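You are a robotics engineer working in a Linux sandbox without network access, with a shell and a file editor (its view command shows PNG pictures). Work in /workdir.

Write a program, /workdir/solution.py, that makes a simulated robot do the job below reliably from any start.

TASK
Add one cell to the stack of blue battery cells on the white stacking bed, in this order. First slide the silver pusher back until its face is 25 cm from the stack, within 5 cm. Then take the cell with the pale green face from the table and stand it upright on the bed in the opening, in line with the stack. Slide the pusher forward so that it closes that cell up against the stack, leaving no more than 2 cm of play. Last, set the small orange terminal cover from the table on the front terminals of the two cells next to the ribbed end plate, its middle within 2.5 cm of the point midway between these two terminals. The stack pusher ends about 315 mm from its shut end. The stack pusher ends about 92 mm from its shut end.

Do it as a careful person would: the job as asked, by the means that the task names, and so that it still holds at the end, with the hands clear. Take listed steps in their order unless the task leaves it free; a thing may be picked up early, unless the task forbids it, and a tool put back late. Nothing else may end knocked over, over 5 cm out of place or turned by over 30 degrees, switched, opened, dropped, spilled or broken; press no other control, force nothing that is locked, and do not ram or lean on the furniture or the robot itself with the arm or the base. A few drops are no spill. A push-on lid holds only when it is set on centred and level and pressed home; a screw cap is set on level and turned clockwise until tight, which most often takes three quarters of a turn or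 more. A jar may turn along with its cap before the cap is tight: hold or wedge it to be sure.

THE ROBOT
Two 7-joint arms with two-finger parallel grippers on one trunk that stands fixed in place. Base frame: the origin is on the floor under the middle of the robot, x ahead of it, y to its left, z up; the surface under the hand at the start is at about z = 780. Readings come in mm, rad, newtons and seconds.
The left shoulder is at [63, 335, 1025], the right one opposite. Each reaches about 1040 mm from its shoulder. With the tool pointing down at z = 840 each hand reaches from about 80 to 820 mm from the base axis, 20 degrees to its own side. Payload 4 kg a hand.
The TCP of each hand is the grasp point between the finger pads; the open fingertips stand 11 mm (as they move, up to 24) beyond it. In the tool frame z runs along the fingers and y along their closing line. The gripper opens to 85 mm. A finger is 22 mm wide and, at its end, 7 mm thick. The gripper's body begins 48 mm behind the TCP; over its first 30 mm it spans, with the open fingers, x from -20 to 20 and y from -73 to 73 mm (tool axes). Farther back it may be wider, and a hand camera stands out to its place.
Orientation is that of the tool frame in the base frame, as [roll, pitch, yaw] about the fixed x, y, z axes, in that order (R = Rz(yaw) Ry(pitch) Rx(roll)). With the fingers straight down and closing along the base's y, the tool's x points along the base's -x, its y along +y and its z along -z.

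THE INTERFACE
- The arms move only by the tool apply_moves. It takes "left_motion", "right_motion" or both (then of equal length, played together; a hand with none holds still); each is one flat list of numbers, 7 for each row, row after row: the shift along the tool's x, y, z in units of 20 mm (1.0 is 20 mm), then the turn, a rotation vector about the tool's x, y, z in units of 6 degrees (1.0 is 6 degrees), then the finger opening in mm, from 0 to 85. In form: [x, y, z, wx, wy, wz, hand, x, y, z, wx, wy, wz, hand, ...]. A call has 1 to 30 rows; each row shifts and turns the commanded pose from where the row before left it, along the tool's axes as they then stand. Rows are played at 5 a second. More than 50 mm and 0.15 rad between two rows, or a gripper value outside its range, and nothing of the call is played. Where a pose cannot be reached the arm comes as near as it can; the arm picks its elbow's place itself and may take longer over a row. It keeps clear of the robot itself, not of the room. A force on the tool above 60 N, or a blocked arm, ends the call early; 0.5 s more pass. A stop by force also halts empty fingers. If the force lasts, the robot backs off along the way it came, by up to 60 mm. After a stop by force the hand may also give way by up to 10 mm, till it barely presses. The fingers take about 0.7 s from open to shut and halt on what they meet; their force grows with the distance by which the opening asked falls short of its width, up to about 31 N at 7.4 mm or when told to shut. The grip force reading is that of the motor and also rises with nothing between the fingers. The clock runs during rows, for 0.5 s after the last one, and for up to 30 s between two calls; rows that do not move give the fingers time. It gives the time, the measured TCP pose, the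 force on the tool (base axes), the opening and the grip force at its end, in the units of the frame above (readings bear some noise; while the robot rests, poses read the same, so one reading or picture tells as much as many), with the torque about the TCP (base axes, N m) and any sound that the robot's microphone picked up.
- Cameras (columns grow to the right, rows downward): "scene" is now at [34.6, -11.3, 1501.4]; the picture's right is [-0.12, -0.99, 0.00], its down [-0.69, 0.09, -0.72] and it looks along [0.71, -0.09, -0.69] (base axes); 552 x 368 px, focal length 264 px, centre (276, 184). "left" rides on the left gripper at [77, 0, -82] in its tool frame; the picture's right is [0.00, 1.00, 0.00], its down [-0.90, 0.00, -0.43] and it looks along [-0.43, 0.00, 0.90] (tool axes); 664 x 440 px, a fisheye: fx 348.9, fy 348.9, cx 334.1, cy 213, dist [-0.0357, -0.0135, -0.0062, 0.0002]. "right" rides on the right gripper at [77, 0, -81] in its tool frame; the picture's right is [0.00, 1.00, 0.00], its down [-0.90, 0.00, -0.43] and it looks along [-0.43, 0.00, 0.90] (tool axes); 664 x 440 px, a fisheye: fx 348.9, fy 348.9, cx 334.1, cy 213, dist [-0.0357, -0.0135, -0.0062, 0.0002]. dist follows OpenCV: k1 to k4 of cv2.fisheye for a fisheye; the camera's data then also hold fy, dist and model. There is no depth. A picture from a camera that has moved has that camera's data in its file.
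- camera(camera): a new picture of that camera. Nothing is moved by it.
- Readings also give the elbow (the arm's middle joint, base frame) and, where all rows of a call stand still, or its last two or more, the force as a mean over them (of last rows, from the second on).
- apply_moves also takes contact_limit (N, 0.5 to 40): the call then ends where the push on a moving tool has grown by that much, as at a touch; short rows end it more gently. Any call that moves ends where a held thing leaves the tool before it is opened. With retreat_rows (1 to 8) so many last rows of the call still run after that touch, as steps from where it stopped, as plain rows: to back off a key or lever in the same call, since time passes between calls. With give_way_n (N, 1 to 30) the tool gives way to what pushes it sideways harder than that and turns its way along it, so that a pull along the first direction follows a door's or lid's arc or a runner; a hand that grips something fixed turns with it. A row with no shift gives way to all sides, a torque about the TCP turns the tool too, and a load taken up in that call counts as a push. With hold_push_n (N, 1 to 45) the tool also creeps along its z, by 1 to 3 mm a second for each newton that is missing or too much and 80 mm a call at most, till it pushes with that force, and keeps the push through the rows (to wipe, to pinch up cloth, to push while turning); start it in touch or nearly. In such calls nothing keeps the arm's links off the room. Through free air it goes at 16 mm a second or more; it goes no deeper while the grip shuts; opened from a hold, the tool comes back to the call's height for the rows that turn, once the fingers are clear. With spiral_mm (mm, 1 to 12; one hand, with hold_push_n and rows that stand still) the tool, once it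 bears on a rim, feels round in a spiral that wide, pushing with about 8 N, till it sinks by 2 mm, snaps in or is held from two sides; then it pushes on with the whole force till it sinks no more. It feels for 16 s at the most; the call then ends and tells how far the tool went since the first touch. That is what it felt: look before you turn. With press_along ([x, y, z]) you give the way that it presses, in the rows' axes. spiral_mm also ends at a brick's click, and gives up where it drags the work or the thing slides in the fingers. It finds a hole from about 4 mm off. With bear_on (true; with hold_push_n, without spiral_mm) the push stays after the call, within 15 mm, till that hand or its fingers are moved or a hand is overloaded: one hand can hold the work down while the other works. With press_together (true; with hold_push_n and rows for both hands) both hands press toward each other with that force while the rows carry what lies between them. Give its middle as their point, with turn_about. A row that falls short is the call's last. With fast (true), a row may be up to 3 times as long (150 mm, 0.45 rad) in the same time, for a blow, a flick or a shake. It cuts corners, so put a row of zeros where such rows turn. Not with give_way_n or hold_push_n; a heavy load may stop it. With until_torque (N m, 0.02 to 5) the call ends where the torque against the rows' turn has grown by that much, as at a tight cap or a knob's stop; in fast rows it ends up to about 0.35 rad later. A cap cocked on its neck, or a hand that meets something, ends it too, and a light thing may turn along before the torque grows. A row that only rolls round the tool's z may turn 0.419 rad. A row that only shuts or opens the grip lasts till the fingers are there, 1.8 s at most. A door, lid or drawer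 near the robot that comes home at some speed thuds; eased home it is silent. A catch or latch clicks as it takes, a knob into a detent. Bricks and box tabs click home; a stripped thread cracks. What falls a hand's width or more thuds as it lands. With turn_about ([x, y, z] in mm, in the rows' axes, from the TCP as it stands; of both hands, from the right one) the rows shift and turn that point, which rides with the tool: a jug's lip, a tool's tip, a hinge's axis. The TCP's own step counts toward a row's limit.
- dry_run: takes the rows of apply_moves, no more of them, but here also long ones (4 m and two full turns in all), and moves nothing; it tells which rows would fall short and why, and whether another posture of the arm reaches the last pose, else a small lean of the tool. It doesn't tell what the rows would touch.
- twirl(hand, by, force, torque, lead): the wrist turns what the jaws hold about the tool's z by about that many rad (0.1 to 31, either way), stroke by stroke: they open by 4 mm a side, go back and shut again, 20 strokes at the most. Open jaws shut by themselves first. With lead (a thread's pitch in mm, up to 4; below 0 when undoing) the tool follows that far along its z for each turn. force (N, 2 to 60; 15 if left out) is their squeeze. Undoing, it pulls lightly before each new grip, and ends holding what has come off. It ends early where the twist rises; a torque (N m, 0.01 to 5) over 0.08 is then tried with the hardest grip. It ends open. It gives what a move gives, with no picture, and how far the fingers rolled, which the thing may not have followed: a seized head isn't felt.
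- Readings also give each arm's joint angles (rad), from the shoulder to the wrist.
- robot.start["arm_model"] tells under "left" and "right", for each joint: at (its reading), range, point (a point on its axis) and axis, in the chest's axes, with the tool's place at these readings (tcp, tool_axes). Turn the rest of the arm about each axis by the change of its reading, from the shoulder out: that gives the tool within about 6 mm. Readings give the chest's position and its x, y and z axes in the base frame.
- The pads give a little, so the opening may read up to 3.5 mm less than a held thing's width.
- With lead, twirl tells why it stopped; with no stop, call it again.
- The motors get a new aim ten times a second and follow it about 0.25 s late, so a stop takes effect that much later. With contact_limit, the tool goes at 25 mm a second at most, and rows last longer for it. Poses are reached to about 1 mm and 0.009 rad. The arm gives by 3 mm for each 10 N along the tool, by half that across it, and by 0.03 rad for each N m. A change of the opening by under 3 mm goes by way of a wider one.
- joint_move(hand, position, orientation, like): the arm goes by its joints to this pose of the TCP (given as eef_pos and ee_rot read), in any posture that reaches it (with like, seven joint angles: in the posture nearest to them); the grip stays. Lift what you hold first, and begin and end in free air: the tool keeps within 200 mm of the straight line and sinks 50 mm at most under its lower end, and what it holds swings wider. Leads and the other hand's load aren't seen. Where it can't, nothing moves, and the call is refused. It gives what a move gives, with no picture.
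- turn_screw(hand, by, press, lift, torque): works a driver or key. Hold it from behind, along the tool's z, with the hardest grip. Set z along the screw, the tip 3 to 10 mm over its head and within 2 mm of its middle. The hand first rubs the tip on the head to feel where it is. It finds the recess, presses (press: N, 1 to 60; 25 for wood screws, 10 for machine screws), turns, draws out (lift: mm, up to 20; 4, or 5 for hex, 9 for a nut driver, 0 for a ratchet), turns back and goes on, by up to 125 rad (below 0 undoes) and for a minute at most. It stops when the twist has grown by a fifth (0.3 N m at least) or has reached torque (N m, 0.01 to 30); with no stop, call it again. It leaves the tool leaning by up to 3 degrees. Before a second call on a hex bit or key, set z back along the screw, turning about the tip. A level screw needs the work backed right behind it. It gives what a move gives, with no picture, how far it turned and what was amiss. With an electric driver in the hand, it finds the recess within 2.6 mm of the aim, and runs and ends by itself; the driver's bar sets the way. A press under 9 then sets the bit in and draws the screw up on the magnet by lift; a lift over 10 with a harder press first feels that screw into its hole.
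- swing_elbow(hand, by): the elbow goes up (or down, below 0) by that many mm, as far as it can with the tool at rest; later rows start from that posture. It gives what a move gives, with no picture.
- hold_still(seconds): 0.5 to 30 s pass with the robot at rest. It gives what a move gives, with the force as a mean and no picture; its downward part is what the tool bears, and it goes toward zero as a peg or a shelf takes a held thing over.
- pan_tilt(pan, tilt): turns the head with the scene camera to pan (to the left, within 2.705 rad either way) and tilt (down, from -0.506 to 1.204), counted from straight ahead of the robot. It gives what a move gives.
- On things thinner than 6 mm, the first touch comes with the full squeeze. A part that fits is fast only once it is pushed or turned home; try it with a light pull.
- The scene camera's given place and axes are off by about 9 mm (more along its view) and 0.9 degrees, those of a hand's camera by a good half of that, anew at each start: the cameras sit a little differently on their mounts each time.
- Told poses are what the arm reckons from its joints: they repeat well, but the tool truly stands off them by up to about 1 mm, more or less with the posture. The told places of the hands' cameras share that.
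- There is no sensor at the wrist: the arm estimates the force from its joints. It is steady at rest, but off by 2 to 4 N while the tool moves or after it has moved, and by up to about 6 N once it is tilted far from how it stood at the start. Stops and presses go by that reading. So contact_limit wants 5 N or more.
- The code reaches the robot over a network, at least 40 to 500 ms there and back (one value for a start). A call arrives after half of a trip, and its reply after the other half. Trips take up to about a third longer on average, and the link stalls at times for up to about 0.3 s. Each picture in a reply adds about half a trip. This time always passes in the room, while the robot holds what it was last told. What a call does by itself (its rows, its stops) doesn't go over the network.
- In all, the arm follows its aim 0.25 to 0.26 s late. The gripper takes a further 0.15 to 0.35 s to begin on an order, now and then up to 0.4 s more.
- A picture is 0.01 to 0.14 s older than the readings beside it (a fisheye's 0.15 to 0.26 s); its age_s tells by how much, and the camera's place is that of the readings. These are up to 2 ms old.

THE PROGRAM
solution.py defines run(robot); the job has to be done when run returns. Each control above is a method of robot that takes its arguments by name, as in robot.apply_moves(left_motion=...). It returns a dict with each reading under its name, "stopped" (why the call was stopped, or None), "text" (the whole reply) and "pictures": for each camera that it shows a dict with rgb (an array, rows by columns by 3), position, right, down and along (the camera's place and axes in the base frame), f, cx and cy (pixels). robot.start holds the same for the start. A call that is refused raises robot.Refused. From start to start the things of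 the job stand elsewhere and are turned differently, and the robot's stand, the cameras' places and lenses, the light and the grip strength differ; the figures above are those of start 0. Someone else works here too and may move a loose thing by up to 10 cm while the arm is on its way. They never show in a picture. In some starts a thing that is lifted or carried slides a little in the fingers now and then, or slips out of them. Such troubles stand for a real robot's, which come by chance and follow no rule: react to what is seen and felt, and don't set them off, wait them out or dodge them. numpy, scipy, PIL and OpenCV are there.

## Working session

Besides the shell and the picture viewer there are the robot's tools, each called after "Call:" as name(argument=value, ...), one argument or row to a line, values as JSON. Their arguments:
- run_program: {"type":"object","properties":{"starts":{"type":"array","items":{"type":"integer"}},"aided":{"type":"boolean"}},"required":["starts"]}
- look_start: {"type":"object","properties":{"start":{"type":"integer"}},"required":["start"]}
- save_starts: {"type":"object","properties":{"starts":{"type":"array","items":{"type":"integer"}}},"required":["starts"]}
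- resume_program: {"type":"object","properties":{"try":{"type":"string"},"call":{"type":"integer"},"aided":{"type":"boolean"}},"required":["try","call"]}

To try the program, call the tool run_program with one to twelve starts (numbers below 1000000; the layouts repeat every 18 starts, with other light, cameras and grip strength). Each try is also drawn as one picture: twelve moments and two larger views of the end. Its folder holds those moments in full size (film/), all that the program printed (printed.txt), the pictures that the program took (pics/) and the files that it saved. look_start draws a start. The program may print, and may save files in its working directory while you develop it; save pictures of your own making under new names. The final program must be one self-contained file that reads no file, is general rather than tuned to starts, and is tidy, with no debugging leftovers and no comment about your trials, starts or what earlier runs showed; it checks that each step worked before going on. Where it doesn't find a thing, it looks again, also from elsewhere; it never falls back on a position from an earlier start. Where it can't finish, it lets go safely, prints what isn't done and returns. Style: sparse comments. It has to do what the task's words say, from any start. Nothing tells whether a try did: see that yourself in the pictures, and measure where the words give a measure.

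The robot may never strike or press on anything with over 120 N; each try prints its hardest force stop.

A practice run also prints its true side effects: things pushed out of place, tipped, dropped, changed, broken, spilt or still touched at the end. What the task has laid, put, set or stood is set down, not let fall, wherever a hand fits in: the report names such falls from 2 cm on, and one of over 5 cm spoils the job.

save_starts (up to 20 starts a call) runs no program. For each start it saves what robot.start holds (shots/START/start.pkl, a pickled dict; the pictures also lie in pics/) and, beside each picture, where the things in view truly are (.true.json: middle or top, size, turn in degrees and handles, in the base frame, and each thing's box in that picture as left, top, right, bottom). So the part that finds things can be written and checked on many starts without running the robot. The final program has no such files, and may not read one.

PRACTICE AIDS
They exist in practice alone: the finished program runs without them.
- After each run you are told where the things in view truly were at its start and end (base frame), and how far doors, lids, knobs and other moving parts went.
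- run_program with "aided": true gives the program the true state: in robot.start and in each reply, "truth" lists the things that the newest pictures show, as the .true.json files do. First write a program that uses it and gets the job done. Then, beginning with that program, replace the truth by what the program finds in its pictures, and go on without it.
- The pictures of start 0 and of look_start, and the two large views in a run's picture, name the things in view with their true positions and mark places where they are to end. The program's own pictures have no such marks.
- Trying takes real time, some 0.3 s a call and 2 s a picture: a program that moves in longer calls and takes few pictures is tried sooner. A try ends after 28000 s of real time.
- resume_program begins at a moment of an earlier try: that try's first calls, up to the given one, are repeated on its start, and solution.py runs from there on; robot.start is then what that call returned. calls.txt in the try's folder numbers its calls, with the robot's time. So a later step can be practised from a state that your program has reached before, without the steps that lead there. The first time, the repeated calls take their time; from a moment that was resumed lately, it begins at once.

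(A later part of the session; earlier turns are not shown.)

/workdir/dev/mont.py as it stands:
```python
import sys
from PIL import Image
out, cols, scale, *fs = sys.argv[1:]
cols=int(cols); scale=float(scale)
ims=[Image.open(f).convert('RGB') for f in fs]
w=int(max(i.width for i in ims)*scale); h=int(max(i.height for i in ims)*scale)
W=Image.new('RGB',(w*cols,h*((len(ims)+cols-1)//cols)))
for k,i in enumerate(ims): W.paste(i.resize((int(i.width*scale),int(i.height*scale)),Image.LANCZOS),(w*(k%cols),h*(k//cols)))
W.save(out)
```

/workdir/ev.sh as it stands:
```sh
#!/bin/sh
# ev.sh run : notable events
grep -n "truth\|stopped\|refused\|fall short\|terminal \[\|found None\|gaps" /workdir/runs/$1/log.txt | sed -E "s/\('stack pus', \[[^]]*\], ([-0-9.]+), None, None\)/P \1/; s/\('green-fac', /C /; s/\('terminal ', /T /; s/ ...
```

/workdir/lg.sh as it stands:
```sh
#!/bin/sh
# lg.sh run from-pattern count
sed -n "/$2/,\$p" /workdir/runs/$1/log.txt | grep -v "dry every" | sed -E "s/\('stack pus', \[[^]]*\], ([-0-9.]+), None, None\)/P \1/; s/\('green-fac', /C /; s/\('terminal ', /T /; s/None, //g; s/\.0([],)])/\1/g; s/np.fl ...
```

Call:
run_program(
  starts=[2,5,6,7,9,10,11,12,13,14,15],
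  aided=true,
)

```text
start 2: the program ran to its end; ended at 278 s after 195 calls; force stops 0; side effects: none; picture: runs/013_start2/film.png
truly, at the start (base frame, mm): stack pusher middle [738.0, 131.0, 899.0], slid to -80.0 (shut 90.0, open -500.0); green-faced battery cell middle [338.0, 142.0, 827.0], turned 111.0 degrees; stacking bed middle [891.0, 357.0, 872.0], turned -90.0 degrees; terminal cover middle [374.0, -167.0, 786.0], turned 146.0 degrees; first two front terminals top [776.0, -171.0, 973.0], turned -90.0 degrees; bolt middle [400.0, -300.0, 789.0], turned -90.0 degrees
truly, at the end (base frame, mm): stack pusher middle [738.0, 44.0, 899.0], slid to 6.9 (shut 90.0, open -500.0); green-faced battery cell middle [901.0, -33.0, 922.0], turned 0.0 degrees; stacking bed middle [891.0, 357.0, 872.0], turned -90.0 degrees; terminal cover middle [779.0, -168.0, 979.0], turned -91.0 degrees; first two front terminals top [776.0, -171.0, 973.0], turned -90.0 degrees; pusher back button middle [510.0, -530.0, 832.0], slid to -0.0 (shut 0.0, open 5.0); stack press button middle [510.0, -585.0, 832.0], slid to -0.0 (shut 0.0, open 5.0); busbar middle [375.0, 463.0, 787.0], turned -87.0 degrees; busbar middle [423.0, 463.0, 787.0], turned -91.0 degrees; busbar middle [375.0, 519.0, 787.0], turned -93.0 degrees; busbar middle [423.0, 519.0, 787.0], turned -94.0 degrees; busbar tray middle [400.0, 520.0, 790.0], turned -90.0 degrees; cell call button middle [510.0, -640.0, 832.0], slid to -0.0 (shut 0.0, open 5.0); busbar middle [375.0, 575.0, 787.0], turned -94.0 degrees; busbar middle [423.0, 575.0, 787.0], turned -89.0 degrees; height gauge block middle [410.0, 680.0, 825.0], turned -85.0 degrees
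truly, parts that move: stack pusher slides from 90 (shut) to -500 (open) mm: -80 at the start, -212.6 to 6.9 on the way, 6.9 at the end; hold-down clamp slides from 0 (shut) to 10 (open) mm: -0 at the start, -0 to -0 on the way, -0 at the end; pusher back button slides from 0 (shut) to 5 (open) mm: -0 at the start, -0 to -0 on the way, -0 at the end; stack press button slides from 0 (shut) to 5 (open) mm: -0 at the start, -0 to -0 on the way, -0 at the end; cell call button slides from 0 (shut) to 5 (open) mm: -0 at the start, -0 to -0 on the way, -0 at the end
Done.

start 5: the program ran to its end; ended at 200 s after 149 calls; force stops 0; side effects: belt cell padded tipped; belt cell padded was dropped, not set down; green-faced battery cell was let fall 9 cm into its place; picture: runs/013_start5/film.png
truly, at the start (base frame, mm): stack pusher middle [738.0, 31.0, 899.0], slid to -80.0 (shut 90.0, open -500.0); green-faced battery cell middle [348.0, 60.0, 827.0], turned -40.0 degrees; stacking bed middle [891.0, 257.0, 872.0], turned -90.0 degrees; terminal cover middle [372.0, -265.0, 786.0], turned 136.0 degrees; first two front terminals top [776.0, -271.0, 973.0], turned -90.0 degrees; busbar middle [423.0, 363.0, 787.0], turned -91.0 degrees; busbar middle [375.0, 363.0, 787.0], turned -87.0 degrees; bolt middle [345.0, -400.0, 789.0], turned -90.0 degrees; busbar middle [423.0, 419.0, 787.0], turned -94.0 degrees
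truly, at the end (base frame, mm): stack pusher middle [738.0, 164.0, 899.0], slid to -212.7 (shut 90.0, open -500.0); green-faced battery cell middle [380.0, 104.0, 793.0], turned -39.0 degrees; stacking bed middle [891.0, 257.0, 872.0], turned -90.0 degrees; terminal cover middle [372.0, -265.0, 786.0], turned 136.0 degrees; first two front terminals top [776.0, -271.0, 973.0], turned -90.0 degrees; height gauge block middle [410.0, 580.0, 825.0], turned -85.0 degrees; busbar middle [423.0, 475.0, 787.0], turned -89.0 degrees; busbar middle [375.0, 475.0, 787.0], turned -94.0 degrees; pusher back button middle [510.0, -630.0, 832.0], slid to -0.0 (shut 0.0, open 5.0); busbar middle [423.0, 419.0, 787.0], turned -94.0 degrees; busbar middle [375.0, 419.0, 787.0], turned -93.0 degrees; busbar tray middle [400.0, 420.0, 790.0], turned -90.0 degrees; bolt middle [345.0, -400.0, 789.0], turned -90.0 degrees; busbar middle [423.0, 363.0, 787.0], turned -91.0 degrees; busbar middle [375.0, 363.0, 787.0], turned -87.0 degrees; stack press button middle [510.0, -685.0, 832.0], slid to -0.0 (shut 0.0, open 5.0)
truly, parts that move: stack pusher slides from 90 (shut) to -500 (open) mm: -80 at the start, -212.7 to -80 on the way, -212.7 at the end; hold-down clamp slides from 0 (shut) to 10 (open) mm: -0 at the start, -0 to -0 on the way, -0 at the end; pusher back button slides from 0 (shut) to 5 (open) mm: -0 at the start, -0 to -0 on the way, -0 at the end; stack press button slides from 0 (shut) to 5 (open) mm: -0 at the start, -0 to -0 on the way, -0 at the end
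Stopped: the cell was not found standing upright. Not done: stand the cell on the bed, close the cell up, set the cover on.

start 6: the program ran to its end; ended at 301 s after 192 calls; force stops 0; side effects: none; picture: runs/013_start6/film.png
truly, at the start (base frame, mm): stack pusher middle [738.0, 131.0, 899.0], slid to -80.0 (shut 90.0, open -500.0); green-faced battery cell middle [374.0, 127.0, 827.0], turned 115.0 degrees; stacking bed middle [891.0, 357.0, 872.0], turned -90.0 degrees; terminal cover middle [379.0, -157.0, 786.0], turned -2.0 degrees; first two front terminals top [776.0, -171.0, 973.0], turned -90.0 degrees; busbar middle [423.0, 463.0, 787.0], turned -91.0 degrees; busbar middle [375.0, 463.0, 787.0], turned -87.0 degrees
truly, at the end (base frame, mm): stack pusher middle [738.0, 44.0, 899.0], slid to 6.5 (shut 90.0, open -500.0); green-faced battery cell middle [900.0, -33.0, 922.0], turned 0.0 degrees; stacking bed middle [891.0, 357.0, 872.0], turned -90.0 degrees; terminal cover middle [779.0, -169.0, 979.0], turned -93.0 degrees; first two front terminals top [776.0, -171.0, 973.0], turned -90.0 degrees; pusher back button middle [510.0, -530.0, 832.0], slid to -0.0 (shut 0.0, open 5.0); stack press button middle [510.0, -585.0, 832.0], slid to -0.0 (shut 0.0, open 5.0); busbar middle [375.0, 463.0, 787.0], turned -87.0 degrees; busbar middle [423.0, 463.0, 787.0], turned -91.0 degrees; busbar middle [375.0, 519.0, 787.0], turned -93.0 degrees; busbar middle [423.0, 519.0, 787.0], turned -94.0 degrees; busbar tray middle [400.0, 520.0, 790.0], turned -90.0 degrees; cell call button middle [510.0, -640.0, 832.0], slid to -0.0 (shut 0.0, open 5.0); busbar middle [375.0, 575.0, 787.0], turned -94.0 degrees; busbar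 middle [423.0, 575.0, 787.0], turned -89.0 degrees; height gauge block middle [410.0, 680.0, 825.0], turned -85.0 degrees
truly, parts that move: stack pusher slides from 90 (shut) to -500 (open) mm: -80 at the start, -211 to 6.5 on the way, 6.5 at the end; hold-down clamp slides from 0 (shut) to 10 (open) mm: -0 at the start, -0 to -0 on the way, -0 at the end; pusher back button slides from 0 (shut) to 5 (open) mm: -0 at the start, -0 to -0 on the way, -0 at the end; stack press button slides from 0 (shut) to 5 (open) mm: -0 at the start, -0 to -0 on the way, -0 at the end; cell call button slides from 0 (shut) to 5 (open) mm: -0 at the start, -0 to -0 on the way, -0 at the end
Done.

start 7: the program ran to its end; ended at 296 s after 190 calls; force stops 0; side effects: none; picture: runs/013_start7/film.png
truly, at the start (base frame, mm): stack pusher middle [738.0, 81.0, 899.0], slid to -80.0 (shut 90.0, open -500.0); green-faced battery cell middle [446.0, 100.0, 827.0], turned -90.0 degrees; stacking bed middle [891.0, 307.0, 872.0], turned -90.0 degrees; terminal cover middle [417.0, -181.0, 786.0], turned -99.0 degrees; first two front terminals top [776.0, -221.0, 973.0], turned -90.0 degrees
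truly, at the end (base frame, mm): stack pusher middle [738.0, -6.0, 899.0], slid to 6.8 (shut 90.0, open -500.0); green-faced battery cell middle [899.0, -83.0, 922.0], turned 180.0 degrees; stacking bed middle [891.0, 307.0, 872.0], turned -90.0 degrees; terminal cover middle [780.0, -218.0, 979.0], turned -93.0 degrees; first two front terminals top [776.0, -221.0, 973.0], turned -90.0 degrees; pusher back button middle [510.0, -580.0, 832.0], slid to -0.0 (shut 0.0, open 5.0); height gauge block middle [410.0, 630.0, 825.0], turned -85.0 degrees; busbar middle [423.0, 469.0, 787.0], turned -94.0 degrees; busbar middle [375.0, 469.0, 787.0], turned -93.0 degrees; busbar tray middle [400.0, 470.0, 790.0], turned -90.0 degrees; stack press button middle [510.0, -635.0, 832.0], slid to -0.0 (shut 0.0, open 5.0); busbar middle [423.0, 525.0, 787.0], turned -89.0 degrees; busbar middle [375.0, 525.0, 787.0], turned -94.0 degrees; busbar middle [423.0, 413.0, 787.0], turned -91.0 degrees; busbar middle [375.0, 413.0, 787.0], turned -87.0 degrees; bolt middle [446.0, -350.0, 789.0], turned -90.0 degrees
truly, parts that move: stack pusher slides from 90 (shut) to -500 (open) mm: -80 at the start, -213.2 to 6.8 on the way, 6.8 at the end; hold-down clamp slides from 0 (shut) to 10 (open) mm: -0 at the start, -0 to -0 on the way, -0 at the end; pusher back button slides from 0 (shut) to 5 (open) mm: -0 at the start, -0 to -0 on the way, -0 at the end; stack press button slides from 0 (shut) to 5 (open) mm: -0 at the start, -0 to -0 on the way, -0 at the end
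Done.

start 9: the program ran to its end; ended at 288 s after 193 calls; force stops 0; side effects: none; picture: runs/013_start9/film.png
truly, at the start (base frame, mm): stack pusher middle [738.0, 81.0, 899.0], slid to -80.0 (shut 90.0, open -500.0); green-faced battery cell middle [389.0, 108.0, 827.0], turned -53.0 degrees; stacking bed middle [891.0, 307.0, 872.0], turned -90.0 degrees; terminal cover middle [400.0, -202.0, 786.0], turned -140.0 degrees; first two front terminals top [776.0, -221.0, 973.0], turned -90.0 degrees; bolt middle [354.0, -350.0, 789.0], turned -90.0 degrees; busbar middle [423.0, 413.0, 787.0], turned -91.0 degrees; busbar middle [375.0, 413.0, 787.0], turned -87.0 degrees
truly, at the end (base frame, mm): stack pusher middle [738.0, -6.0, 899.0], slid to 6.6 (shut 90.0, open -500.0); green-faced battery cell middle [900.0, -83.0, 922.0], turned 180.0 degrees; stacking bed middle [891.0, 307.0, 872.0], turned -90.0 degrees; terminal cover middle [779.0, -218.0, 978.0], turned 88.0 degrees; first two front terminals top [776.0, -221.0, 973.0], turned -90.0 degrees; pusher back button middle [510.0, -580.0, 832.0], slid to -0.0 (shut 0.0, open 5.0); height gauge block middle [410.0, 630.0, 825.0], turned -85.0 degrees; busbar middle [423.0, 469.0, 787.0], turned -94.0 degrees; busbar middle [375.0, 469.0, 787.0], turned -93.0 degrees; busbar tray middle [400.0, 470.0, 790.0], turned -90.0 degrees; busbar middle [423.0, 525.0, 787.0], turned -89.0 degrees; busbar middle [375.0, 525.0, 787.0], turned -94.0 degrees; busbar middle [423.0, 413.0, 787.0], turned -91.0 degrees; stack press button middle [510.0, -635.0, 832.0], slid to -0.0 (shut 0.0, open 5.0); busbar middle [375.0, 413.0, 787.0], turned -87.0 degrees; bolt middle [354.0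, -350.0, 789.0], turned -90.0 degrees
truly, parts that move: stack pusher slides from 90 (shut) to -500 (open) mm: -80 at the start, -213.3 to 6.6 on the way, 6.6 at the end; hold-down clamp slides from 0 (shut) to 10 (open) mm: -0 at the start, -0 to -0 on the way, -0 at the end; pusher back button slides from 0 (shut) to 5 (open) mm: -0 at the start, -0 to -0 on the way, -0 at the end; stack press button slides from 0 (shut) to 5 (open) mm: -0 at the start, -0 to -0 on the way, -0 at the end
Done.

start 10: the program ran to its end; ended at 265 s after 193 calls; force stops 0; side effects: none; picture: runs/013_start10/film.png
truly, at the start (base frame, mm): stack pusher middle [738.0, 31.0, 899.0], slid to -80.0 (shut 90.0, open -500.0); green-faced battery cell middle [446.0, 31.0, 827.0], turned 132.0 degrees; stacking bed middle [891.0, 257.0, 872.0], turned -90.0 degrees; terminal cover middle [427.0, -255.0, 786.0], turned -97.0 degrees; first two front terminals top [776.0, -271.0, 973.0], turned -90.0 degrees; bolt middle [463.0, -400.0, 789.0], turned -90.0 degrees; busbar middle [423.0, 363.0, 787.0], turned -91.0 degrees; busbar middle [375.0, 363.0, 787.0], turned -87.0 degrees; busbar middle [423.0, 419.0, 787.0], turned -94.0 degrees
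truly, at the end (base frame, mm): stack pusher middle [738.0, -56.0, 899.0], slid to 6.6 (shut 90.0, open -500.0); green-faced battery cell middle [900.0, -133.0, 922.0], turned 0.0 degrees; stacking bed middle [891.0, 257.0, 872.0], turned -90.0 degrees; terminal cover middle [780.0, -268.0, 978.0], turned 88.0 degrees; first two front terminals top [777.0, -271.0, 973.0], turned -90.0 degrees; height gauge block middle [410.0, 580.0, 825.0], turned -85.0 degrees; busbar middle [423.0, 475.0, 787.0], turned -89.0 degrees; busbar middle [375.0, 475.0, 787.0], turned -94.0 degrees; busbar middle [423.0, 419.0, 787.0], turned -94.0 degrees; pusher back button middle [510.0, -630.0, 832.0], slid to -0.0 (shut 0.0, open 5.0); busbar middle [375.0, 419.0, 787.0], turned -93.0 degrees; busbar tray middle [400.0, 420.0, 790.0], turned -90.0 degrees; bolt middle [463.0, -400.0, 789.0], turned -90.0 degrees; busbar middle [423.0, 363.0, 787.0], turned -91.0 degrees; busbar middle [375.0, 363.0, 787.0], turned -87.0 degrees; mica board middle [265.0, 490.0, 781.0], turned -88.0 degrees
truly, parts that move: stack pusher slides from 90 (shut) to -500 (open) mm: -80 at the start, -213 to 6.6 on the way, 6.6 at the end; hold-down clamp slides from 0 (shut) to 10 (open) mm: -0 at the start, -0 to -0 on the way, -0 at the end; pusher back button slides from 0 (shut) to 5 (open) mm: -0 at the start, -0 to -0 on the way, -0 at the end
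Done.

start 11: the program ran to its end; ended at 404 s after 228 calls; force stops 0; side effects: none; picture: runs/013_start11/film.png
truly, at the start (base frame, mm): stack pusher middle [738.0, 81.0, 899.0], slid to -80.0 (shut 90.0, open -500.0); green-faced battery cell middle [383.0, 111.0, 827.0], turned 149.0 degrees; stacking bed middle [891.0, 307.0, 872.0], turned -90.0 degrees; terminal cover middle [368.0, -200.0, 786.0], turned 0.0 degrees; first two front terminals top [776.0, -221.0, 973.0], turned -90.0 degrees; busbar middle [423.0, 413.0, 787.0], turned -91.0 degrees; busbar middle [375.0, 413.0, 787.0], turned -87.0 degrees; bolt middle [348.0, -350.0, 789.0], turned -90.0 degrees
truly, at the end (base frame, mm): stack pusher middle [738.0, -6.0, 899.0], slid to 6.9 (shut 90.0, open -500.0); green-faced battery cell middle [900.0, -83.0, 922.0], turned 0.0 degrees; stacking bed middle [891.0, 307.0, 872.0], turned -90.0 degrees; terminal cover middle [778.0, -221.0, 979.0], turned -92.0 degrees; first two front terminals top [776.0, -221.0, 973.0], turned -90.0 degrees; pusher back button middle [510.0, -580.0, 832.0], slid to -0.0 (shut 0.0, open 5.0); height gauge block middle [410.0, 630.0, 825.0], turned -85.0 degrees; busbar middle [423.0, 469.0, 787.0], turned -94.0 degrees; busbar middle [375.0, 469.0, 787.0], turned -93.0 degrees; stack press button middle [510.0, -635.0, 832.0], slid to -0.0 (shut 0.0, open 5.0); busbar tray middle [400.0, 470.0, 790.0], turned -90.0 degrees; busbar middle [423.0, 525.0, 787.0], turned -89.0 degrees; busbar middle [375.0, 525.0, 787.0], turned -94.0 degrees; busbar middle [423.0, 413.0, 787.0], turned -91.0 degrees; busbar middle [375.0, 413.0, 787.0], turned -87.0 degrees; bolt middle [348.0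, -350.0, 789.0], turned -90.0 degrees
truly, parts that move: stack pusher slides from 90 (shut) to -500 (open) mm: -80 at the start, -210.6 to 6.9 on the way, 6.9 at the end; hold-down clamp slides from 0 (shut) to 10 (open) mm: -0 at the start, -0 to -0 on the way, -0 at the end; pusher back button slides from 0 (shut) to 5 (open) mm: -0 at the start, -0 to -0 on the way, -0 at the end; middle cupboard left door turns from 0 (shut) to 110 (open) degrees: 0 at the start, 0 to 0 on the way, 0 at the end; stack press button slides from 0 (shut) to 5 (open) mm: -0 at the start, -0 to -0 on the way, -0 at the end
Done.

start 12: the program ran to its end; ended at 280 s after 195 calls; force stops 0; side effects: none; picture: runs/013_start12/film.png
truly, at the start (base frame, mm): stack pusher middle [738.0, 31.0, 899.0], slid to -80.0 (shut 90.0, open -500.0); green-faced battery cell middle [394.0, 62.0, 827.0], turned -28.0 degrees; stacking bed middle [891.0, 257.0, 872.0], turned -90.0 degrees; terminal cover middle [424.0, -239.0, 786.0], turned -88.0 degrees; first two front terminals top [776.0, -271.0, 973.0], turned -90.0 degrees
truly, at the end (base frame, mm): stack pusher middle [738.0, -56.0, 899.0], slid to 6.8 (shut 90.0, open -500.0); green-faced battery cell middle [900.0, -133.0, 922.0], turned 180.0 degrees; stacking bed middle [891.0, 257.0, 872.0], turned -90.0 degrees; terminal cover middle [778.0, -268.0, 978.0], turned 87.0 degrees; first two front terminals top [776.0, -271.0, 973.0], turned -90.0 degrees; height gauge block middle [410.0, 580.0, 825.0], turned -85.0 degrees; busbar middle [423.0, 475.0, 787.0], turned -89.0 degrees; busbar middle [375.0, 475.0, 787.0], turned -94.0 degrees; pusher back button middle [510.0, -630.0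, 832.0], slid to -0.0 (shut 0.0, open 5.0); busbar middle [423.0, 419.0, 787.0], turned -94.0 degrees; busbar middle [375.0, 419.0, 787.0], turned -93.0 degrees; busbar tray middle [400.0, 420.0, 790.0], turned -90.0 degrees; bolt middle [374.0, -400.0, 789.0], turned -90.0 degrees; busbar middle [423.0, 363.0, 787.0], turned -91.0 degrees; busbar middle [375.0, 363.0, 787.0], turned -87.0 degrees; stack press button middle [510.0, -685.0, 832.0], slid to -0.0 (shut 0.0, open 5.0)
truly, parts that move: stack pusher slides from 90 (shut) to -500 (open) mm: -80 at the start, -212.9 to 6.8 on the way, 6.8 at the end; hold-down clamp slides from 0 (shut) to 10 (open) mm: -0 at the start, -0 to -0 on the way, -0 at the end; pusher back button slides from 0 (shut) to 5 (open) mm: -0 at the start, -0 to -0 on the way, -0 at the end; stack press button slides from 0 (shut) to 5 (open) mm: -0 at the start, -0 to -0 on the way, -0 at the end
Done.

start 13: the program ran to its end; ended at 314 s after 191 calls; force stops 0; side effects: none; picture: runs/013_start13/film.png
truly, at the start (base frame, mm): stack pusher middle [738.0, 81.0, 899.0], slid to -80.0 (shut 90.0, open -500.0); green-faced battery cell middle [349.0, 118.0, 827.0], turned -104.0 degrees; stacking bed middle [891.0, 307.0, 872.0], turned -90.0 degrees; terminal cover middle [340.0, -210.0, 786.0], turned -51.0 degrees; bolt middle [347.0, -350.0, 789.0], turned -90.0 degrees
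truly, at the end (base frame, mm): stack pusher middle [738.0, -6.0, 899.0], slid to 6.7 (shut 90.0, open -500.0); green-faced battery cell middle [899.0, -83.0, 922.0], turned 180.0 degrees; stacking bed middle [891.0, 307.0, 872.0], turned -90.0 degrees; terminal cover middle [778.0, -219.0, 979.0], turned 88.0 degrees; first two front terminals top [776.0, -221.0, 973.0], turned -90.0 degrees; pusher back button middle [510.0, -580.0, 832.0], slid to -0.0 (shut 0.0, open 5.0); height gauge block middle [410.0, 630.0, 825.0], turned -85.0 degrees; busbar middle [423.0, 469.0, 787.0], turned -94.0 degrees; busbar middle [375.0, 469.0, 787.0], turned -93.0 degrees; stack press button middle [510.0, -635.0, 832.0], slid to -0.0 (shut 0.0, open 5.0); busbar tray middle [400.0, 470.0, 790.0], turned -90.0 degrees; busbar middle [423.0, 525.0, 787.0], turned -89.0 degrees; busbar middle [375.0, 525.0, 787.0], turned -94.0 degrees; busbar middle [423.0, 413.0, 787.0], turned -91.0 degrees; busbar middle [375.0, 413.0, 787.0], turned -87.0 degrees; bolt middle [347.0, -350.0, 789.0], turned -90.0 degrees
truly, parts that move: stack pusher slides from 90 (shut) to -500 (open) mm: -80 at the start, -213.9 to 6.7 on the way, 6.7 at the end; hold-down clamp slides from 0 (shut) to 10 (open) mm: -0 at the start, -0 to -0 on the way, -0 at the end; pusher back button slides from 0 (shut) to 5 (open) mm: -0 at the start, -0 to -0 on the way, -0 at the end; stack press button slides from 0 (shut) to 5 (open) mm: -0 at the start, -0 to -0 on the way, -0 at the end
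Done.

start 14: the program ran to its end; ended at 265 s after 198 calls; force stops 0; side effects: none; picture: runs/013_start14/film.png
truly, at the start (base frame, mm): stack pusher middle [738.0, 131.0, 899.0], slid to -80.0 (shut 90.0, open -500.0); green-faced battery cell middle [402.0, 150.0, 827.0], turned -90.0 degrees; stacking bed middle [891.0, 357.0, 872.0], turned -90.0 degrees; terminal cover middle [373.0, -134.0, 786.0], turned 84.0 degrees; first two front terminals top [776.0, -171.0, 973.0], turned -90.0 degrees; bolt middle [402.0, -300.0, 789.0], turned -90.0 degrees
truly, at the end (base frame, mm): stack pusher middle [738.0, 43.0, 899.0], slid to 7.7 (shut 90.0, open -500.0); green-faced battery cell middle [900.0, -34.0, 922.0], turned 180.0 degrees; stacking bed middle [891.0, 357.0, 872.0], turned -90.0 degrees; terminal cover middle [780.0, -167.0, 978.0], turned 88.0 degrees; first two front terminals top [776.0, -171.0, 973.0], turned -90.0 degrees; pusher back button middle [510.0, -530.0, 832.0], slid to -0.0 (shut 0.0, open 5.0); stack press button middle [510.0, -585.0, 832.0], slid to -0.0 (shut 0.0, open 5.0); busbar middle [375.0, 463.0, 787.0], turned -87.0 degrees; busbar middle [423.0, 463.0, 787.0], turned -91.0 degrees; busbar middle [375.0, 519.0, 787.0], turned -93.0 degrees; busbar middle [423.0, 519.0, 787.0], turned -94.0 degrees; busbar tray middle [400.0, 520.0, 790.0], turned -90.0 degrees; cell call button middle [510.0, -640.0, 832.0], slid to -0.0 (shut 0.0, open 5.0); busbar middle [375.0, 575.0, 787.0], turned -94.0 degrees; busbar middle [423.0, 575.0, 787.0], turned -89.0 degrees; height gauge block middle [410.0, 680.0, 825.0], turned -85.0 degrees
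truly, parts that move: stack pusher slides from 90 (shut) to -500 (open) mm: -80 at the start, -213.1 to 7.7 on the way, 7.7 at the end; hold-down clamp slides from 0 (shut) to 10 (open) mm: -0 at the start, -0 to -0 on the way, -0 at the end; pusher back button slides from 0 (shut) to 5 (open) mm: -0 at the start, -0 to -0 on the way, -0 at the end; cell call button slides from 0 (shut) to 5 (open) mm: -0 at the start, -0 to -0 on the way, -0 at the end; clamp switch turns from -45 (shut) to 45 (open) degrees: -45 at the start, -45 to -45 on the way, -45 at the end; stack press button slides from 0 (shut) to 5 (open) mm: -0 at the start, -0 to -0 on the way, -0 at the end
Done.

start 15: the program ran to its end; ended at 285 s after 210 calls; force stops 0; side effects: none; picture: runs/013_start15/film.png
truly, at the start (base frame, mm): stack pusher middle [738.0, 81.0, 899.0], slid to -80.0 (shut 90.0, open -500.0); green-faced battery cell middle [441.0, 100.0, 827.0], turned -90.0 degrees; stacking bed middle [891.0, 307.0, 872.0], turned -90.0 degrees; terminal cover middle [429.0, -199.0, 786.0], turned -151.0 degrees; bolt middle [441.0, -350.0, 789.0], turned -90.0 degrees
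truly, at the end (base frame, mm): stack pusher middle [738.0, -6.0, 899.0], slid to 6.9 (shut 90.0, open -500.0); green-faced battery cell middle [902.0, -83.0, 922.0], turned 180.0 degrees; stacking bed middle [891.0, 307.0, 872.0], turned -90.0 degrees; terminal cover middle [776.0, -224.0, 979.0], turned 90.0 degrees; first two front terminals top [776.0, -221.0, 973.0], turned -90.0 degrees; pusher back button middle [510.0, -580.0, 832.0], slid to -0.0 (shut 0.0, open 5.0); height gauge block middle [410.0, 630.0, 825.0], turned -85.0 degrees; busbar middle [423.0, 469.0, 787.0], turned -94.0 degrees; busbar middle [375.0, 469.0, 787.0], turned -93.0 degrees; busbar tray middle [400.0, 470.0, 790.0], turned -90.0 degrees; stack press button middle [510.0, -635.0, 832.0], slid to -0.0 (shut 0.0, open 5.0); busbar middle [423.0, 525.0, 787.0], turned -89.0 degrees; busbar middle [375.0, 525.0, 787.0], turned -94.0 degrees; busbar middle [423.0, 413.0, 787.0], turned -91.0 degrees; busbar middle [375.0, 413.0, 787.0], turned -87.0 degrees; bolt middle [441.0, -350.0, 789.0], turned -90.0 degrees
truly, parts that move: stack pusher slides from 90 (shut) to -500 (open) mm: -80 at the start, -213.6 to 6.9 on the way, 6.9 at the end; hold-down clamp slides from 0 (shut) to 10 (open) mm: -0 at the start, -0 to -0 on the way, -0 at the end; pusher back button slides from 0 (shut) to 5 (open) mm: -0 at the start, -0 to -0 on the way, -0 at the end; stack press button slides from 0 (shut) to 5 (open) mm: -0 at the start, -0 to -0 on the way, -0 at the end
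Done.
```

```bash
cd /workdir; ./ev.sh 013_start5; ./ev.sh 013_start11;  ./ev.sh 013_start15 | tail -8; ./lg.sh 013_start5 " terminal" 12; echo; ./lg.sh 012_start5 " terminal" 10
```

```text
12: truth [P -80, C [348, 60, 827], -40, 0), T [372, -265, 786], 136, 0)]
79: truth [P -212.7, C [348, 60, 827], -40, 0), T [372, -265, 786], 136, 0)]
100: terminal [253.1 141.5 875. ] [[-0.1 -1.3 0. ]]
105: . right 105.4 [ 354.3 56.1 1035.5]  F [-1.1 -1.5 -1.7] w 0.0 STOP row 8 : the held thing left the tool; the commanded pose is now the measured on
107: truth [P -212.7, C [380, 104, 793], -39, 90), T [372, -265, 786], 136, 0)]
119: found None
124: truth [P -212.7, C [380, 104, 793], -39, 90), T [372, -265, 786], 136, 0)]
127: found None
133: truth [P -212.7, C [380, 104, 793], -39, 90), T [372, -265, 786], 136, 0)]
134: found None
139: truth [P -212.7, C [380, 104, 793], -39, 90), T [372, -265, 786], 136, 0)]
140: found None
145: truth [P -212.7, C [380, 104, 793], -39, 90), T [372, -265, 786], 136, 0)]
146: found None
152: truth [P -212.7, C [380, 104, 793], -39, 90), T [372, -265, 786], 136, 0)]
159: found None
164: truth [P -212.7, C [380, 104, 793], -39, 90), T [372, -265, 786], 136, 0)]
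165: found None
170: truth [P -212.7, C [380, 104, 793], -39, 90), T [372, -265, 786], 136, 0)]
171: found None
174: dry right hand would fall short: row 3 (row 3: the arm would meet the robot's body; short by 40.0 mm and 0.227 rad; another posture of the arm re
179: truth [P -212.7, C [380, 104, 793], -39, 90), T [372, -265, 786], 136, 0)]
180: found None
185: truth [P -212.7, C [380, 104, 793], -39, 90), T [372, -265, 786], 136, 0)]
186: found None
191: truth [P -212.7, C [380, 104, 793], -39, 90), T [372, -265, 786], 136, 0)]
192: found None
197: truth [P -212.7, C [380, 104, 793], -39, 90), T [372, -265, 786], 136, 0)]
198: found None
203: truth [P -212.7, C [380, 104, 793], -39, 90), T [372, -265, 786], 136, 0)]
204: found None
209: truth [P -212.7, C [380, 104, 793], -39, 90), T [372, -265, 786], 136, 0)]
210: found None
215: truth [P -212.7, C [380, 104, 793], -39, 90), T [372, -265, 786], 136, 0)]
216: found None
12: truth [P -80, C [383, 111, 827], 149, 0), T [368, -200, 786], 0, 0)]
79: truth [P -210.6, C [383, 111, 827], 149, 0), T [368, -200, 786], 0, 0)]
100: terminal [276.7 174.3 875. ] [[-0.5 0. 0. ]]
108: truth [P -210.6, C [680, -46, 978], 0, 1), T [368, -200, 786], 0, 0)]
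109: . right 143.2 [672.2 -45.6 994.8]  F [ 3.2 3.1 -7. ] w 26.4 STOP row 14 : the force on the tool changed by as much as was asked; the commanded po
118: truth [P -210.6, C [680, -45, 950], 0, 0), T [368, -200, 786], 0, 0)]
127: terminal [556.4 -46.1 998.5] [[0.4 0.1 0. ]]
133: truth [P -210.6, C [803, -47, 950], -1, 1), T [368, -200, 786], 0, 0)]
136: truth [P -210.6, C [810, -48, 942], 0, 8), T [368, -200, 786], 0, 0)]
139: truth [P -210.6, C [910, -49, 942], 0, 10), T [368, -200, 786], 0, 0)]
142: truth [P -210.6, C [905, -48, 926], 0, 2), T [368, -200, 786], 0, 0)]
145: truth [P -210.6, C [903, -48, 923], 0, 1), T [368, -200, 786], 0, 0)]
157: truth [P -210.6, C [900, -49, 922], 0, 0), T [368, -200, 786], 0, 0)]
183: truth [P -0, C [900, -76, 922], 0, 0), T [368, -200, 786], 0, 0)]
184: gaps [(23.805854365229614), (23.556692421436296)]
192: truth [P 6.8, C [900, -83, 922], 0, 0), T [368, -200, 786], 0, 0)]
193: gaps [(17.030222535133355), (16.967593789100654)]
204: truth [P 6.9, C [900, -83, 922], 0, 0), T [368, -200, 786], 0, 0)]
205: gaps [(16.911156862974167), (16.601936325430906)]
214: truth [P 6.9, C [900, -83, 922], 0, 0), T [368, -200, 786], 0, 0)]
232: . right 297.1 [ 690.2 -221.3 1035.3]  F [ 0.7 2. -2.7] w 9.2 STOP row 26 : the held thing left the tool; the commanded pose is now the measured o
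234: truth [P 6.9, C [900, -83, 922], 0, 0), T [296, -20, 786], -117, 0)]
267: truth [P 6.9, C [900, -83, 922], 0, 0), T [361, -38, 786], -86, 0)]
287: truth [P 6.9, C [900, -83, 922], 0, 0), T [773, -224, 994], -90, 0)]
297: truth [P 6.9, C [900, -83, 922], 0, 0), T [778, -221, 979], -92, 8)]
199: truth [P 6.9, C [902, -83, 922], 180, 0), T [429, -199, 786], -151, 0)]
200: gaps [(16.9997954517603), (17.440604135394125)]
211: truth [P 6.9, C [902, -83, 922], 180, 0), T [429, -199, 786], -151, 0)]
212: gaps [(17.13534671813251), (16.770730718970306)]
221: truth [P 6.9, C [902, -83, 922], 180, 0), T [429, -199, 786], -151, 0)]
245: truth [P 6.9, C [902, -83, 922], 180, 0), T [360, -187, 786], -140, 0)]
266: truth [P 6.9, C [902, -83, 922], 180, 0), T [773, -224, 994], 90, 0)]
276: truth [P 6.9, C [902, -83, 922], 180, 0), T [776, -224, 979], 90, 0)]
 terminal [253.1 141.5 875. ] [[-0.1 -1.3 0. ]]
 . right 97.2 [354.2 57.2 917.8] off [-0.1 0.4 0.3] F [ 0. -1.2 -1.1] w 65.2 [ 0.2 0.8 -0.4 1.5 -0.6 1.2 2.2] 
 . right 99.8 [354.1 56.5 867.6] off [-0.2 -0.3 0.1] F [-0.2 -0.8 -2.7] w 65.2 [ 0.2 0.9 -0.4 1.5 -0.6 1.2 2.3] 
 . right 101.8 [353.6 55.8 867.9] off [-0.7 -1. 0.4] F [-2.5 -2.3 -1.5] w 26.4 [ 0.2 0.9 -0.4 1.5 -0.6 1.2 2.3] 
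 . right 103.3 [355. 56.8 892.6] off [ 0.7 -0. 0.1] F [ -2.1 -0.3 -18.7] w 26.4 [ 0.2 0.9 -0.4 1.5 -0.6 1.2 2.2] 
 . right 105.4 [ 354.3 56.1 1035.5] off [0. 0. 0.] F [-1.1 -1.5 -1.7] w 0.0 [ 0.2 0.7 -0.4 1.4 -0.6 1.5 2. ] stopped in row 8 (right hand): the held thing left the tool; the c
 . right 106.2 [ 354.4 56.1 1033.5] off [ 0.1 0. -2. ] F [ 0.4 -1.6 -2.7] w 0.0 [ 0.2 0.7 -0.4 1.4 -0.6 1.5 2. ] 
 truth [P -212.7, C [380, 104, 793], -39, 90), T [372, -265, 786], 136, 0)]
 . right 107.9 [ 354.5 56.1 1033.5] off [ 0.2 0. -2. ] F [ 0.3 -1.2 -3.1] w 20.0 [ 0.2 0.7 -0.4 1.4 -0.6 1.5 2. ] 
 . right 109.3 [ 354.2 56.4 1078.8] off [-0.1 0.3 -1.7] F [-2. -1.3 -3.5] w 20.0 [ 0.2 0.6 -0.4 1.3 -0.6 1.5 1.9] 
 . right 110.8 [ 354. 56.3 1087.9] off [-0.3 0.2 -2.1] F [-1.9 -0.7 -2.3] w 85.3 [ 0.2 0.6 -0.4 1.3 -0.6 1.6 1.9] 
 . right 111.7 [ 354. 56.3 1087.8] off [-0.3 0.2 -2.2] F [-1.8 -0.6 -1.9] w 85.3 [ 0.2 0.6 -0.4 1.3 -0.6 1.6 1.9] 

 terminal [252.8 140.5 875. ] [[ 0.4 -0.6 0. ]]
 . right 95.8 [354.4 56.2 902.8] off [0.1 0.1 0.3] F [ 0.7 -1.5 -2.5] w 65.2 [ 0.3 0.8 -0.3 1.5 -0.6 1.2 2.2] 
 . right 97.8 [353.7 56.2 867.3] off [-0.6 0.1 -0.2] F [-0.8 -1.4 -1.7] w 65.2 [ 0.3 0.9 -0.3 1.5 -0.6 1.2 2.3] 
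 . right 99.8 [353.1 55.5 867.7] off [-1.2 -0.6 0.2] F [-2.4 -2.9 -1.3] w 26.4 [ 0.3 0.9 -0.3 1.5 -0.6 1.2 2.3] 
 . right 101.6 [355. 56.1 892. ] off [ 0.7 -0. -0.5] F [ -0.7 -0.3 -18.2] w 26.4 [ 0.3 0.9 -0.3 1.5 -0.6 1.2 2.3] 
 . right 109.2 [ 511.3 -59.6 1068.9] off [-0. -0.9 -0.4] F [ -3.5 -0.6 -16.1] w 26.4 [ 0.4 0.1 -0.1 2.1 -0.6 0.1 0.6] 
 . right 113.1 [ 670.6 -95.1 1019.6] off [-0.7 -0.2 -0.7] F [ -1.6 -1.7 -14.8] w 26.4 [ 1.1 0.5 0.8 1.8 0.2 0.2 -0.7] 
 . right 113.9 [ 671.6 -95.1 1020.2] off [ 0.3 -0.2 -0.1] F [ 0.6 -2.9 -13.7] w 26.4 [ 1.1 0.5 0.8 1.7 0.2 0.2 -0.7] 
 truth [P -212.8, C [683, -96, 974], -180, 7), T [372, -265, 786], 136, 0)]
 . right 117.0 [ 671.4 -94.8 1000.9] off [0. 0. 0.] F [ 0. 0.8 -8.2] w 26.4 [ 1.1 0.6 0.8 1.8 0.2 0.1 -0.7] stopped in row 12 (right hand): the force on the tool changed by as
```

View /workdir/runs/013_start5/film.png

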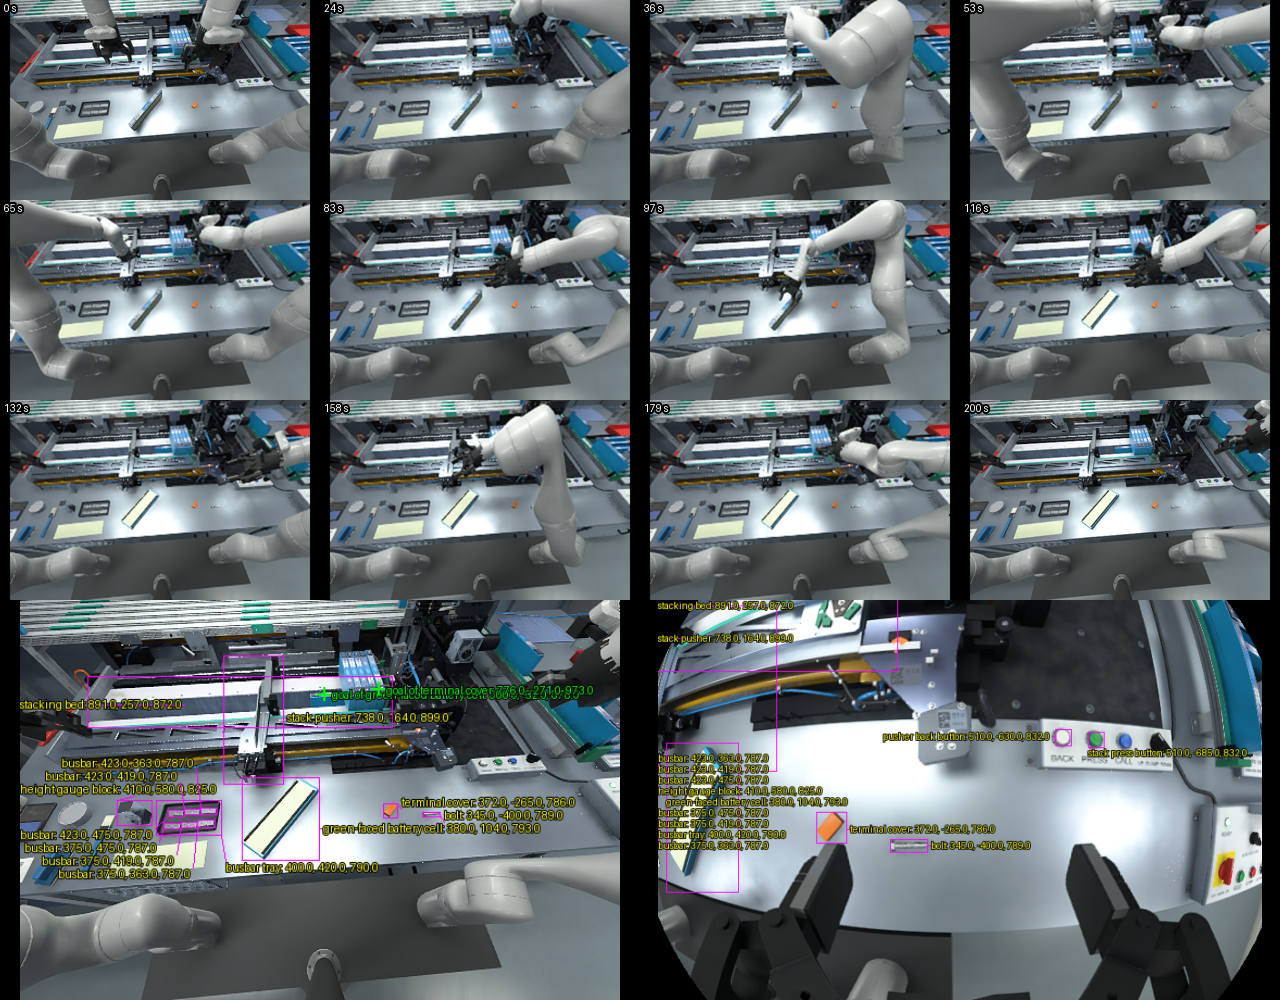

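```bash
cd /workdir; sed -n 76,96p runs/013_start5/calls.txt; ls runs/013_start5/pics | grep png | tr '\n' ' '; cat > build.sh <<'E'
cd /workdir && cat dev/p0_head.py dev/p1_arm.py dev/p2_vis.py dev/p3_station.py dev/p4_job.py $1 > solution.py && python -m py_compile solution.py && wc -l solution.py
E
./lg.sh 013_start6 " terminal" 60 | tail -34
```

```text
76 106.3 s camera
77 107.9 s apply_moves
78 109.3 s apply_moves
79 110.8 s apply_moves
80 111.7 s apply_moves
81 111.8 s dry_run
82 114.8 s apply_moves
83 115.5 s apply_moves
84 115.6 s camera
85 117.5 s dry_run
86 119.5 s apply_moves
87 120.2 s apply_moves
88 120.3 s camera
89 122.8 s apply_moves
90 122.9 s dry_run
91 126.3 s apply_moves
92 127.1 s apply_moves
93 127.2 s camera
94 129.2 s dry_run
95 132.1 s apply_moves
96 132.8 s apply_moves
000_left.png 000_right.png 000_scene.png 010_right.png 014_right.png 019_right.png 024_right.png 028_right.png 033_right.png 038_right.png 042_right.png 047_left.png 068_left.png 075_right.png 083_right.png 092_right.png 102_right.png 106_right.png 112_right.png 117_right.png 121_right.png 127_right.png 132_right.png 136_right.png 145_right.png 149_right.png 154_right.png 158_right.png 162_right.png 167_right.png 171_right.png  . right 147.6 [ 553.3 0.9 1028.6] off [ 0.3 0.1 -0.3] F [-0.5 -0.1 1.9] w 55.3 [ 1.7 0.7 1.3 1.8 -0.3 0.5 -0.5] 
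 . right 150.3 [553.3 0.6 979.3] off [ 0.3 -0.2 0.4] F [-1.2 0.1 1.2] w 55.3 [ 1.6 0.7 1.2 1.8 -0.4 0.4 -0.5] 
 . right 152.3 [553.2 1. 979.8] off [0.2 0.2 0.9] F [-0.7 1.5 1.8] w 26.5 [ 1.6 0.7 1.2 1.8 -0.4 0.4 -0.5] 
 . right 157.7 [672.8 4.7 977.9] off [-1.1 1.9 16. ] F [-10.9 -1.1 21.1] w 26.5 [ 1.2 0.8 1. 1.5 -0.4 0.4 -0.3] 
 . right 158.6 [673.2 4.7 978.1] off [-0.7 1.9 16.2] F [-10.5 -1.2 21. ] w 26.5 [ 1.2 0.8 1. 1.5 -0.4 0.4 -0.3] 
 truth [P -211, C [802, 4, 949], 0, 1), T [379, -157, 786], -2, 0)]
 . right 161.8 [685.9 2.8 986.6] off [-0.9 0.1 -2.2] F [-3.7 0.2 -4.2] w 26.5 [ 1.1 0.8 0.9 1.3 -0.4 0.7 -0.3] 
 . right 162.8 [687.1 2.6 986.9] off [ 0.3 -0.1 -1.9] F [-3.4 -1. -7. ] w 26.5 [ 1.1 0.8 0.9 1.3 -0.4 0.7 -0.3] 
 truth [P -211, C [810, 3, 942], 0, 8), T [379, -157, 786], -2, 0)]
 . right 166.8 [786.9 1.7 990.5] off [ 0.1 -0.8 -0.3] F [-1. -0.7 -8.2] w 26.5 [ 0.9 1. 0.8 0.9 -0.5 0.8 -0.3] 
 . right 167.8 [787.4 2.8 991.2] off [0.6 0.3 0.4] F [ 0.6 0.9 -8. ] w 26.5 [ 0.9 1. 0.8 0.9 -0.5 0.9 -0.3] 
 truth [P -211, C [910, 2, 943], 0, 10), T [379, -157, 786], -2, 0)]
 . right 170.8 [777.2 2.6 959.1] off [-0. 0.1 1.2] F [-1.1 -0.4 -6.4] w 26.5 [ 1. 1. 0.9 1.2 -0.5 0.6 -0.3] 
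 . right 171.8 [777.1 2.9 959. ] off [-0.1 0.4 1.1] F [-1.2 -0.1 -5.9] w 26.5 [ 1. 1. 0.9 1.2 -0.5 0.6 -0.3] 
 truth [P -211, C [905, 2, 927], 0, 2), T [379, -157, 786], -2, 0)]
 . right 173.8 [775.2 3. 951.9] off [-0.7 0.5 1. ] F [-3.3 -1.1 -5.6] w 26.5 [ 1. 1. 0.9 1.2 -0.5 0.5 -0.3] 
 . right 174.8 [775.4 3.2 952.2] off [-0.5 0.7 1.3] F [-2.1 -0.9 -5.5] w 26.5 [ 1. 1. 0.9 1.2 -0.5 0.5 -0.3] 
 truth [P -211, C [904, 2, 923], 0, 1), T [379, -157, 786], -2, 0)]
 . right 176.2 [773.1 2. 951. ] off [ 0.7 -0.5 0.1] F [ 0.1 0.3 -7.4] w 26.5 [ 1. 1. 0.9 1.2 -0.5 0.5 -0.3] 
 . right 177.1 [771.5 2.8 951.1] off [0.3 0.3 0.2] F [-1.2 -0.3 -7. ] w 26.5 [ 1. 1. 0.9 1.2 -0.5 0.5 -0.3] 
 . right 178.1 [770.9 2.5 950.3] off [-0.6 -0.3 -0.8] F [-1.8 -0.6 -5.7] w 26.5 [ 1. 1. 0.9 1.2 -0.5 0.5 -0.3] 
 . right 179.9 [771.5 3. 952.3] off [0. 0.2 1.2] F [-0.1 -0.3 1.3] w 46.4 [ 1. 1. 0.9 1.2 -0.5 0.5 -0.3] 
 . right 181.4 [771.3 2.1 996.9] off [-0.2 -0.7 0.8] F [-0.5 0.4 -0.3] w 46.4 [ 1. 0.9 0.9 1.2 -0.5 0.6 -0.3] 
 . right 182.8 [ 770.8 3.1 1091.3] off [-0.7 0.3 1.3] F [-2. -0.1 0.2] w 85.1 [ 1. 0.8 0.9 0.9 -0.4 0.8 -0.3] 
 . right 184.0 [ 771. 3. 1090.8] off [-0.5 0.2 0.8] F [-1.9 0.1 1. ] w 85.1 [ 1. 0.8 0.9 1. -0.4 0.8 -0.3] 
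 go right [ 741.4 2.6 1138.4] 0 55
 . right 185.8 [ 741.3 2.8 1138.3] off [-0.1 0.2 -0.1] F [-1.2 -0.2 0.6] w 85.1 [ 1.2 0.8 1.1 1.2 -0.3 0.6 -0.4] 
 . right 187.0 [ 741.4 2.9 1138.1] off [-0. 0.3 -0.3] F [-1.3 -0.1 0.7] w 85.1 [ 1.2 0.8 1.1 1.2 -0.3 0.6 -0.4] 
 truth [P -211, C [900, 3, 922], 0, 0), T [379, -157, 786], -2, 0)]
 band [902.1 1.3 970.9] 0.08 0.2 0.22 243.0 252.80681
 found None
 go right [ 725.2 -68.5 1106.4] 25 68
 . right 190.4 [ 725.6 -68.6 1106.6] off [ 0.4 -0.1 0.2] F [-1.1 -0.7 0.4] w 85.1 [ 0.1 0.4 -0.3 1.8 -0. -0.2 0.1] 
 . right 191.4 [ 725.6 -68.5 1106.3] off [ 0.4 -0. -0.1] F [-1. -0.7 0.3] w 85.1 [ 0.2 0.4 -0.3 1.8 -0. -0.2 0.1] 
```

```bash
cd /workdir; ls runs/013_start11/pics | grep png | tail -9 | tr '\n' ' '; python - <<'E'
from PIL import Image
import glob
fs=['runs/012_start8/pics/196_right.png','runs/012_start8/pics/212_right.png','runs/012_start8/pics/230_right.png']+sorted(glob.glob('runs/013_start11/pics/*_right.png'))[-9:]
W=Image.new('RGB',(4*330,3*260))
for k,f in enumerate(fs): W.paste(Image.open(f).convert('RGB').crop((170,120,500,380)),(330*(k%4),260*(k//4)))
W.save('/tmp/m.png')
E
python dev/mont.py /tmp/m2.png 2 1 runs/013_start5/pics/{102,106,112,117}_right.png
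```

```text
189_right.png 197_right.png 206_right.png 215_right.png 223_right.png 235_right.png 243_right.png 252_right.png 261_right.png 
```

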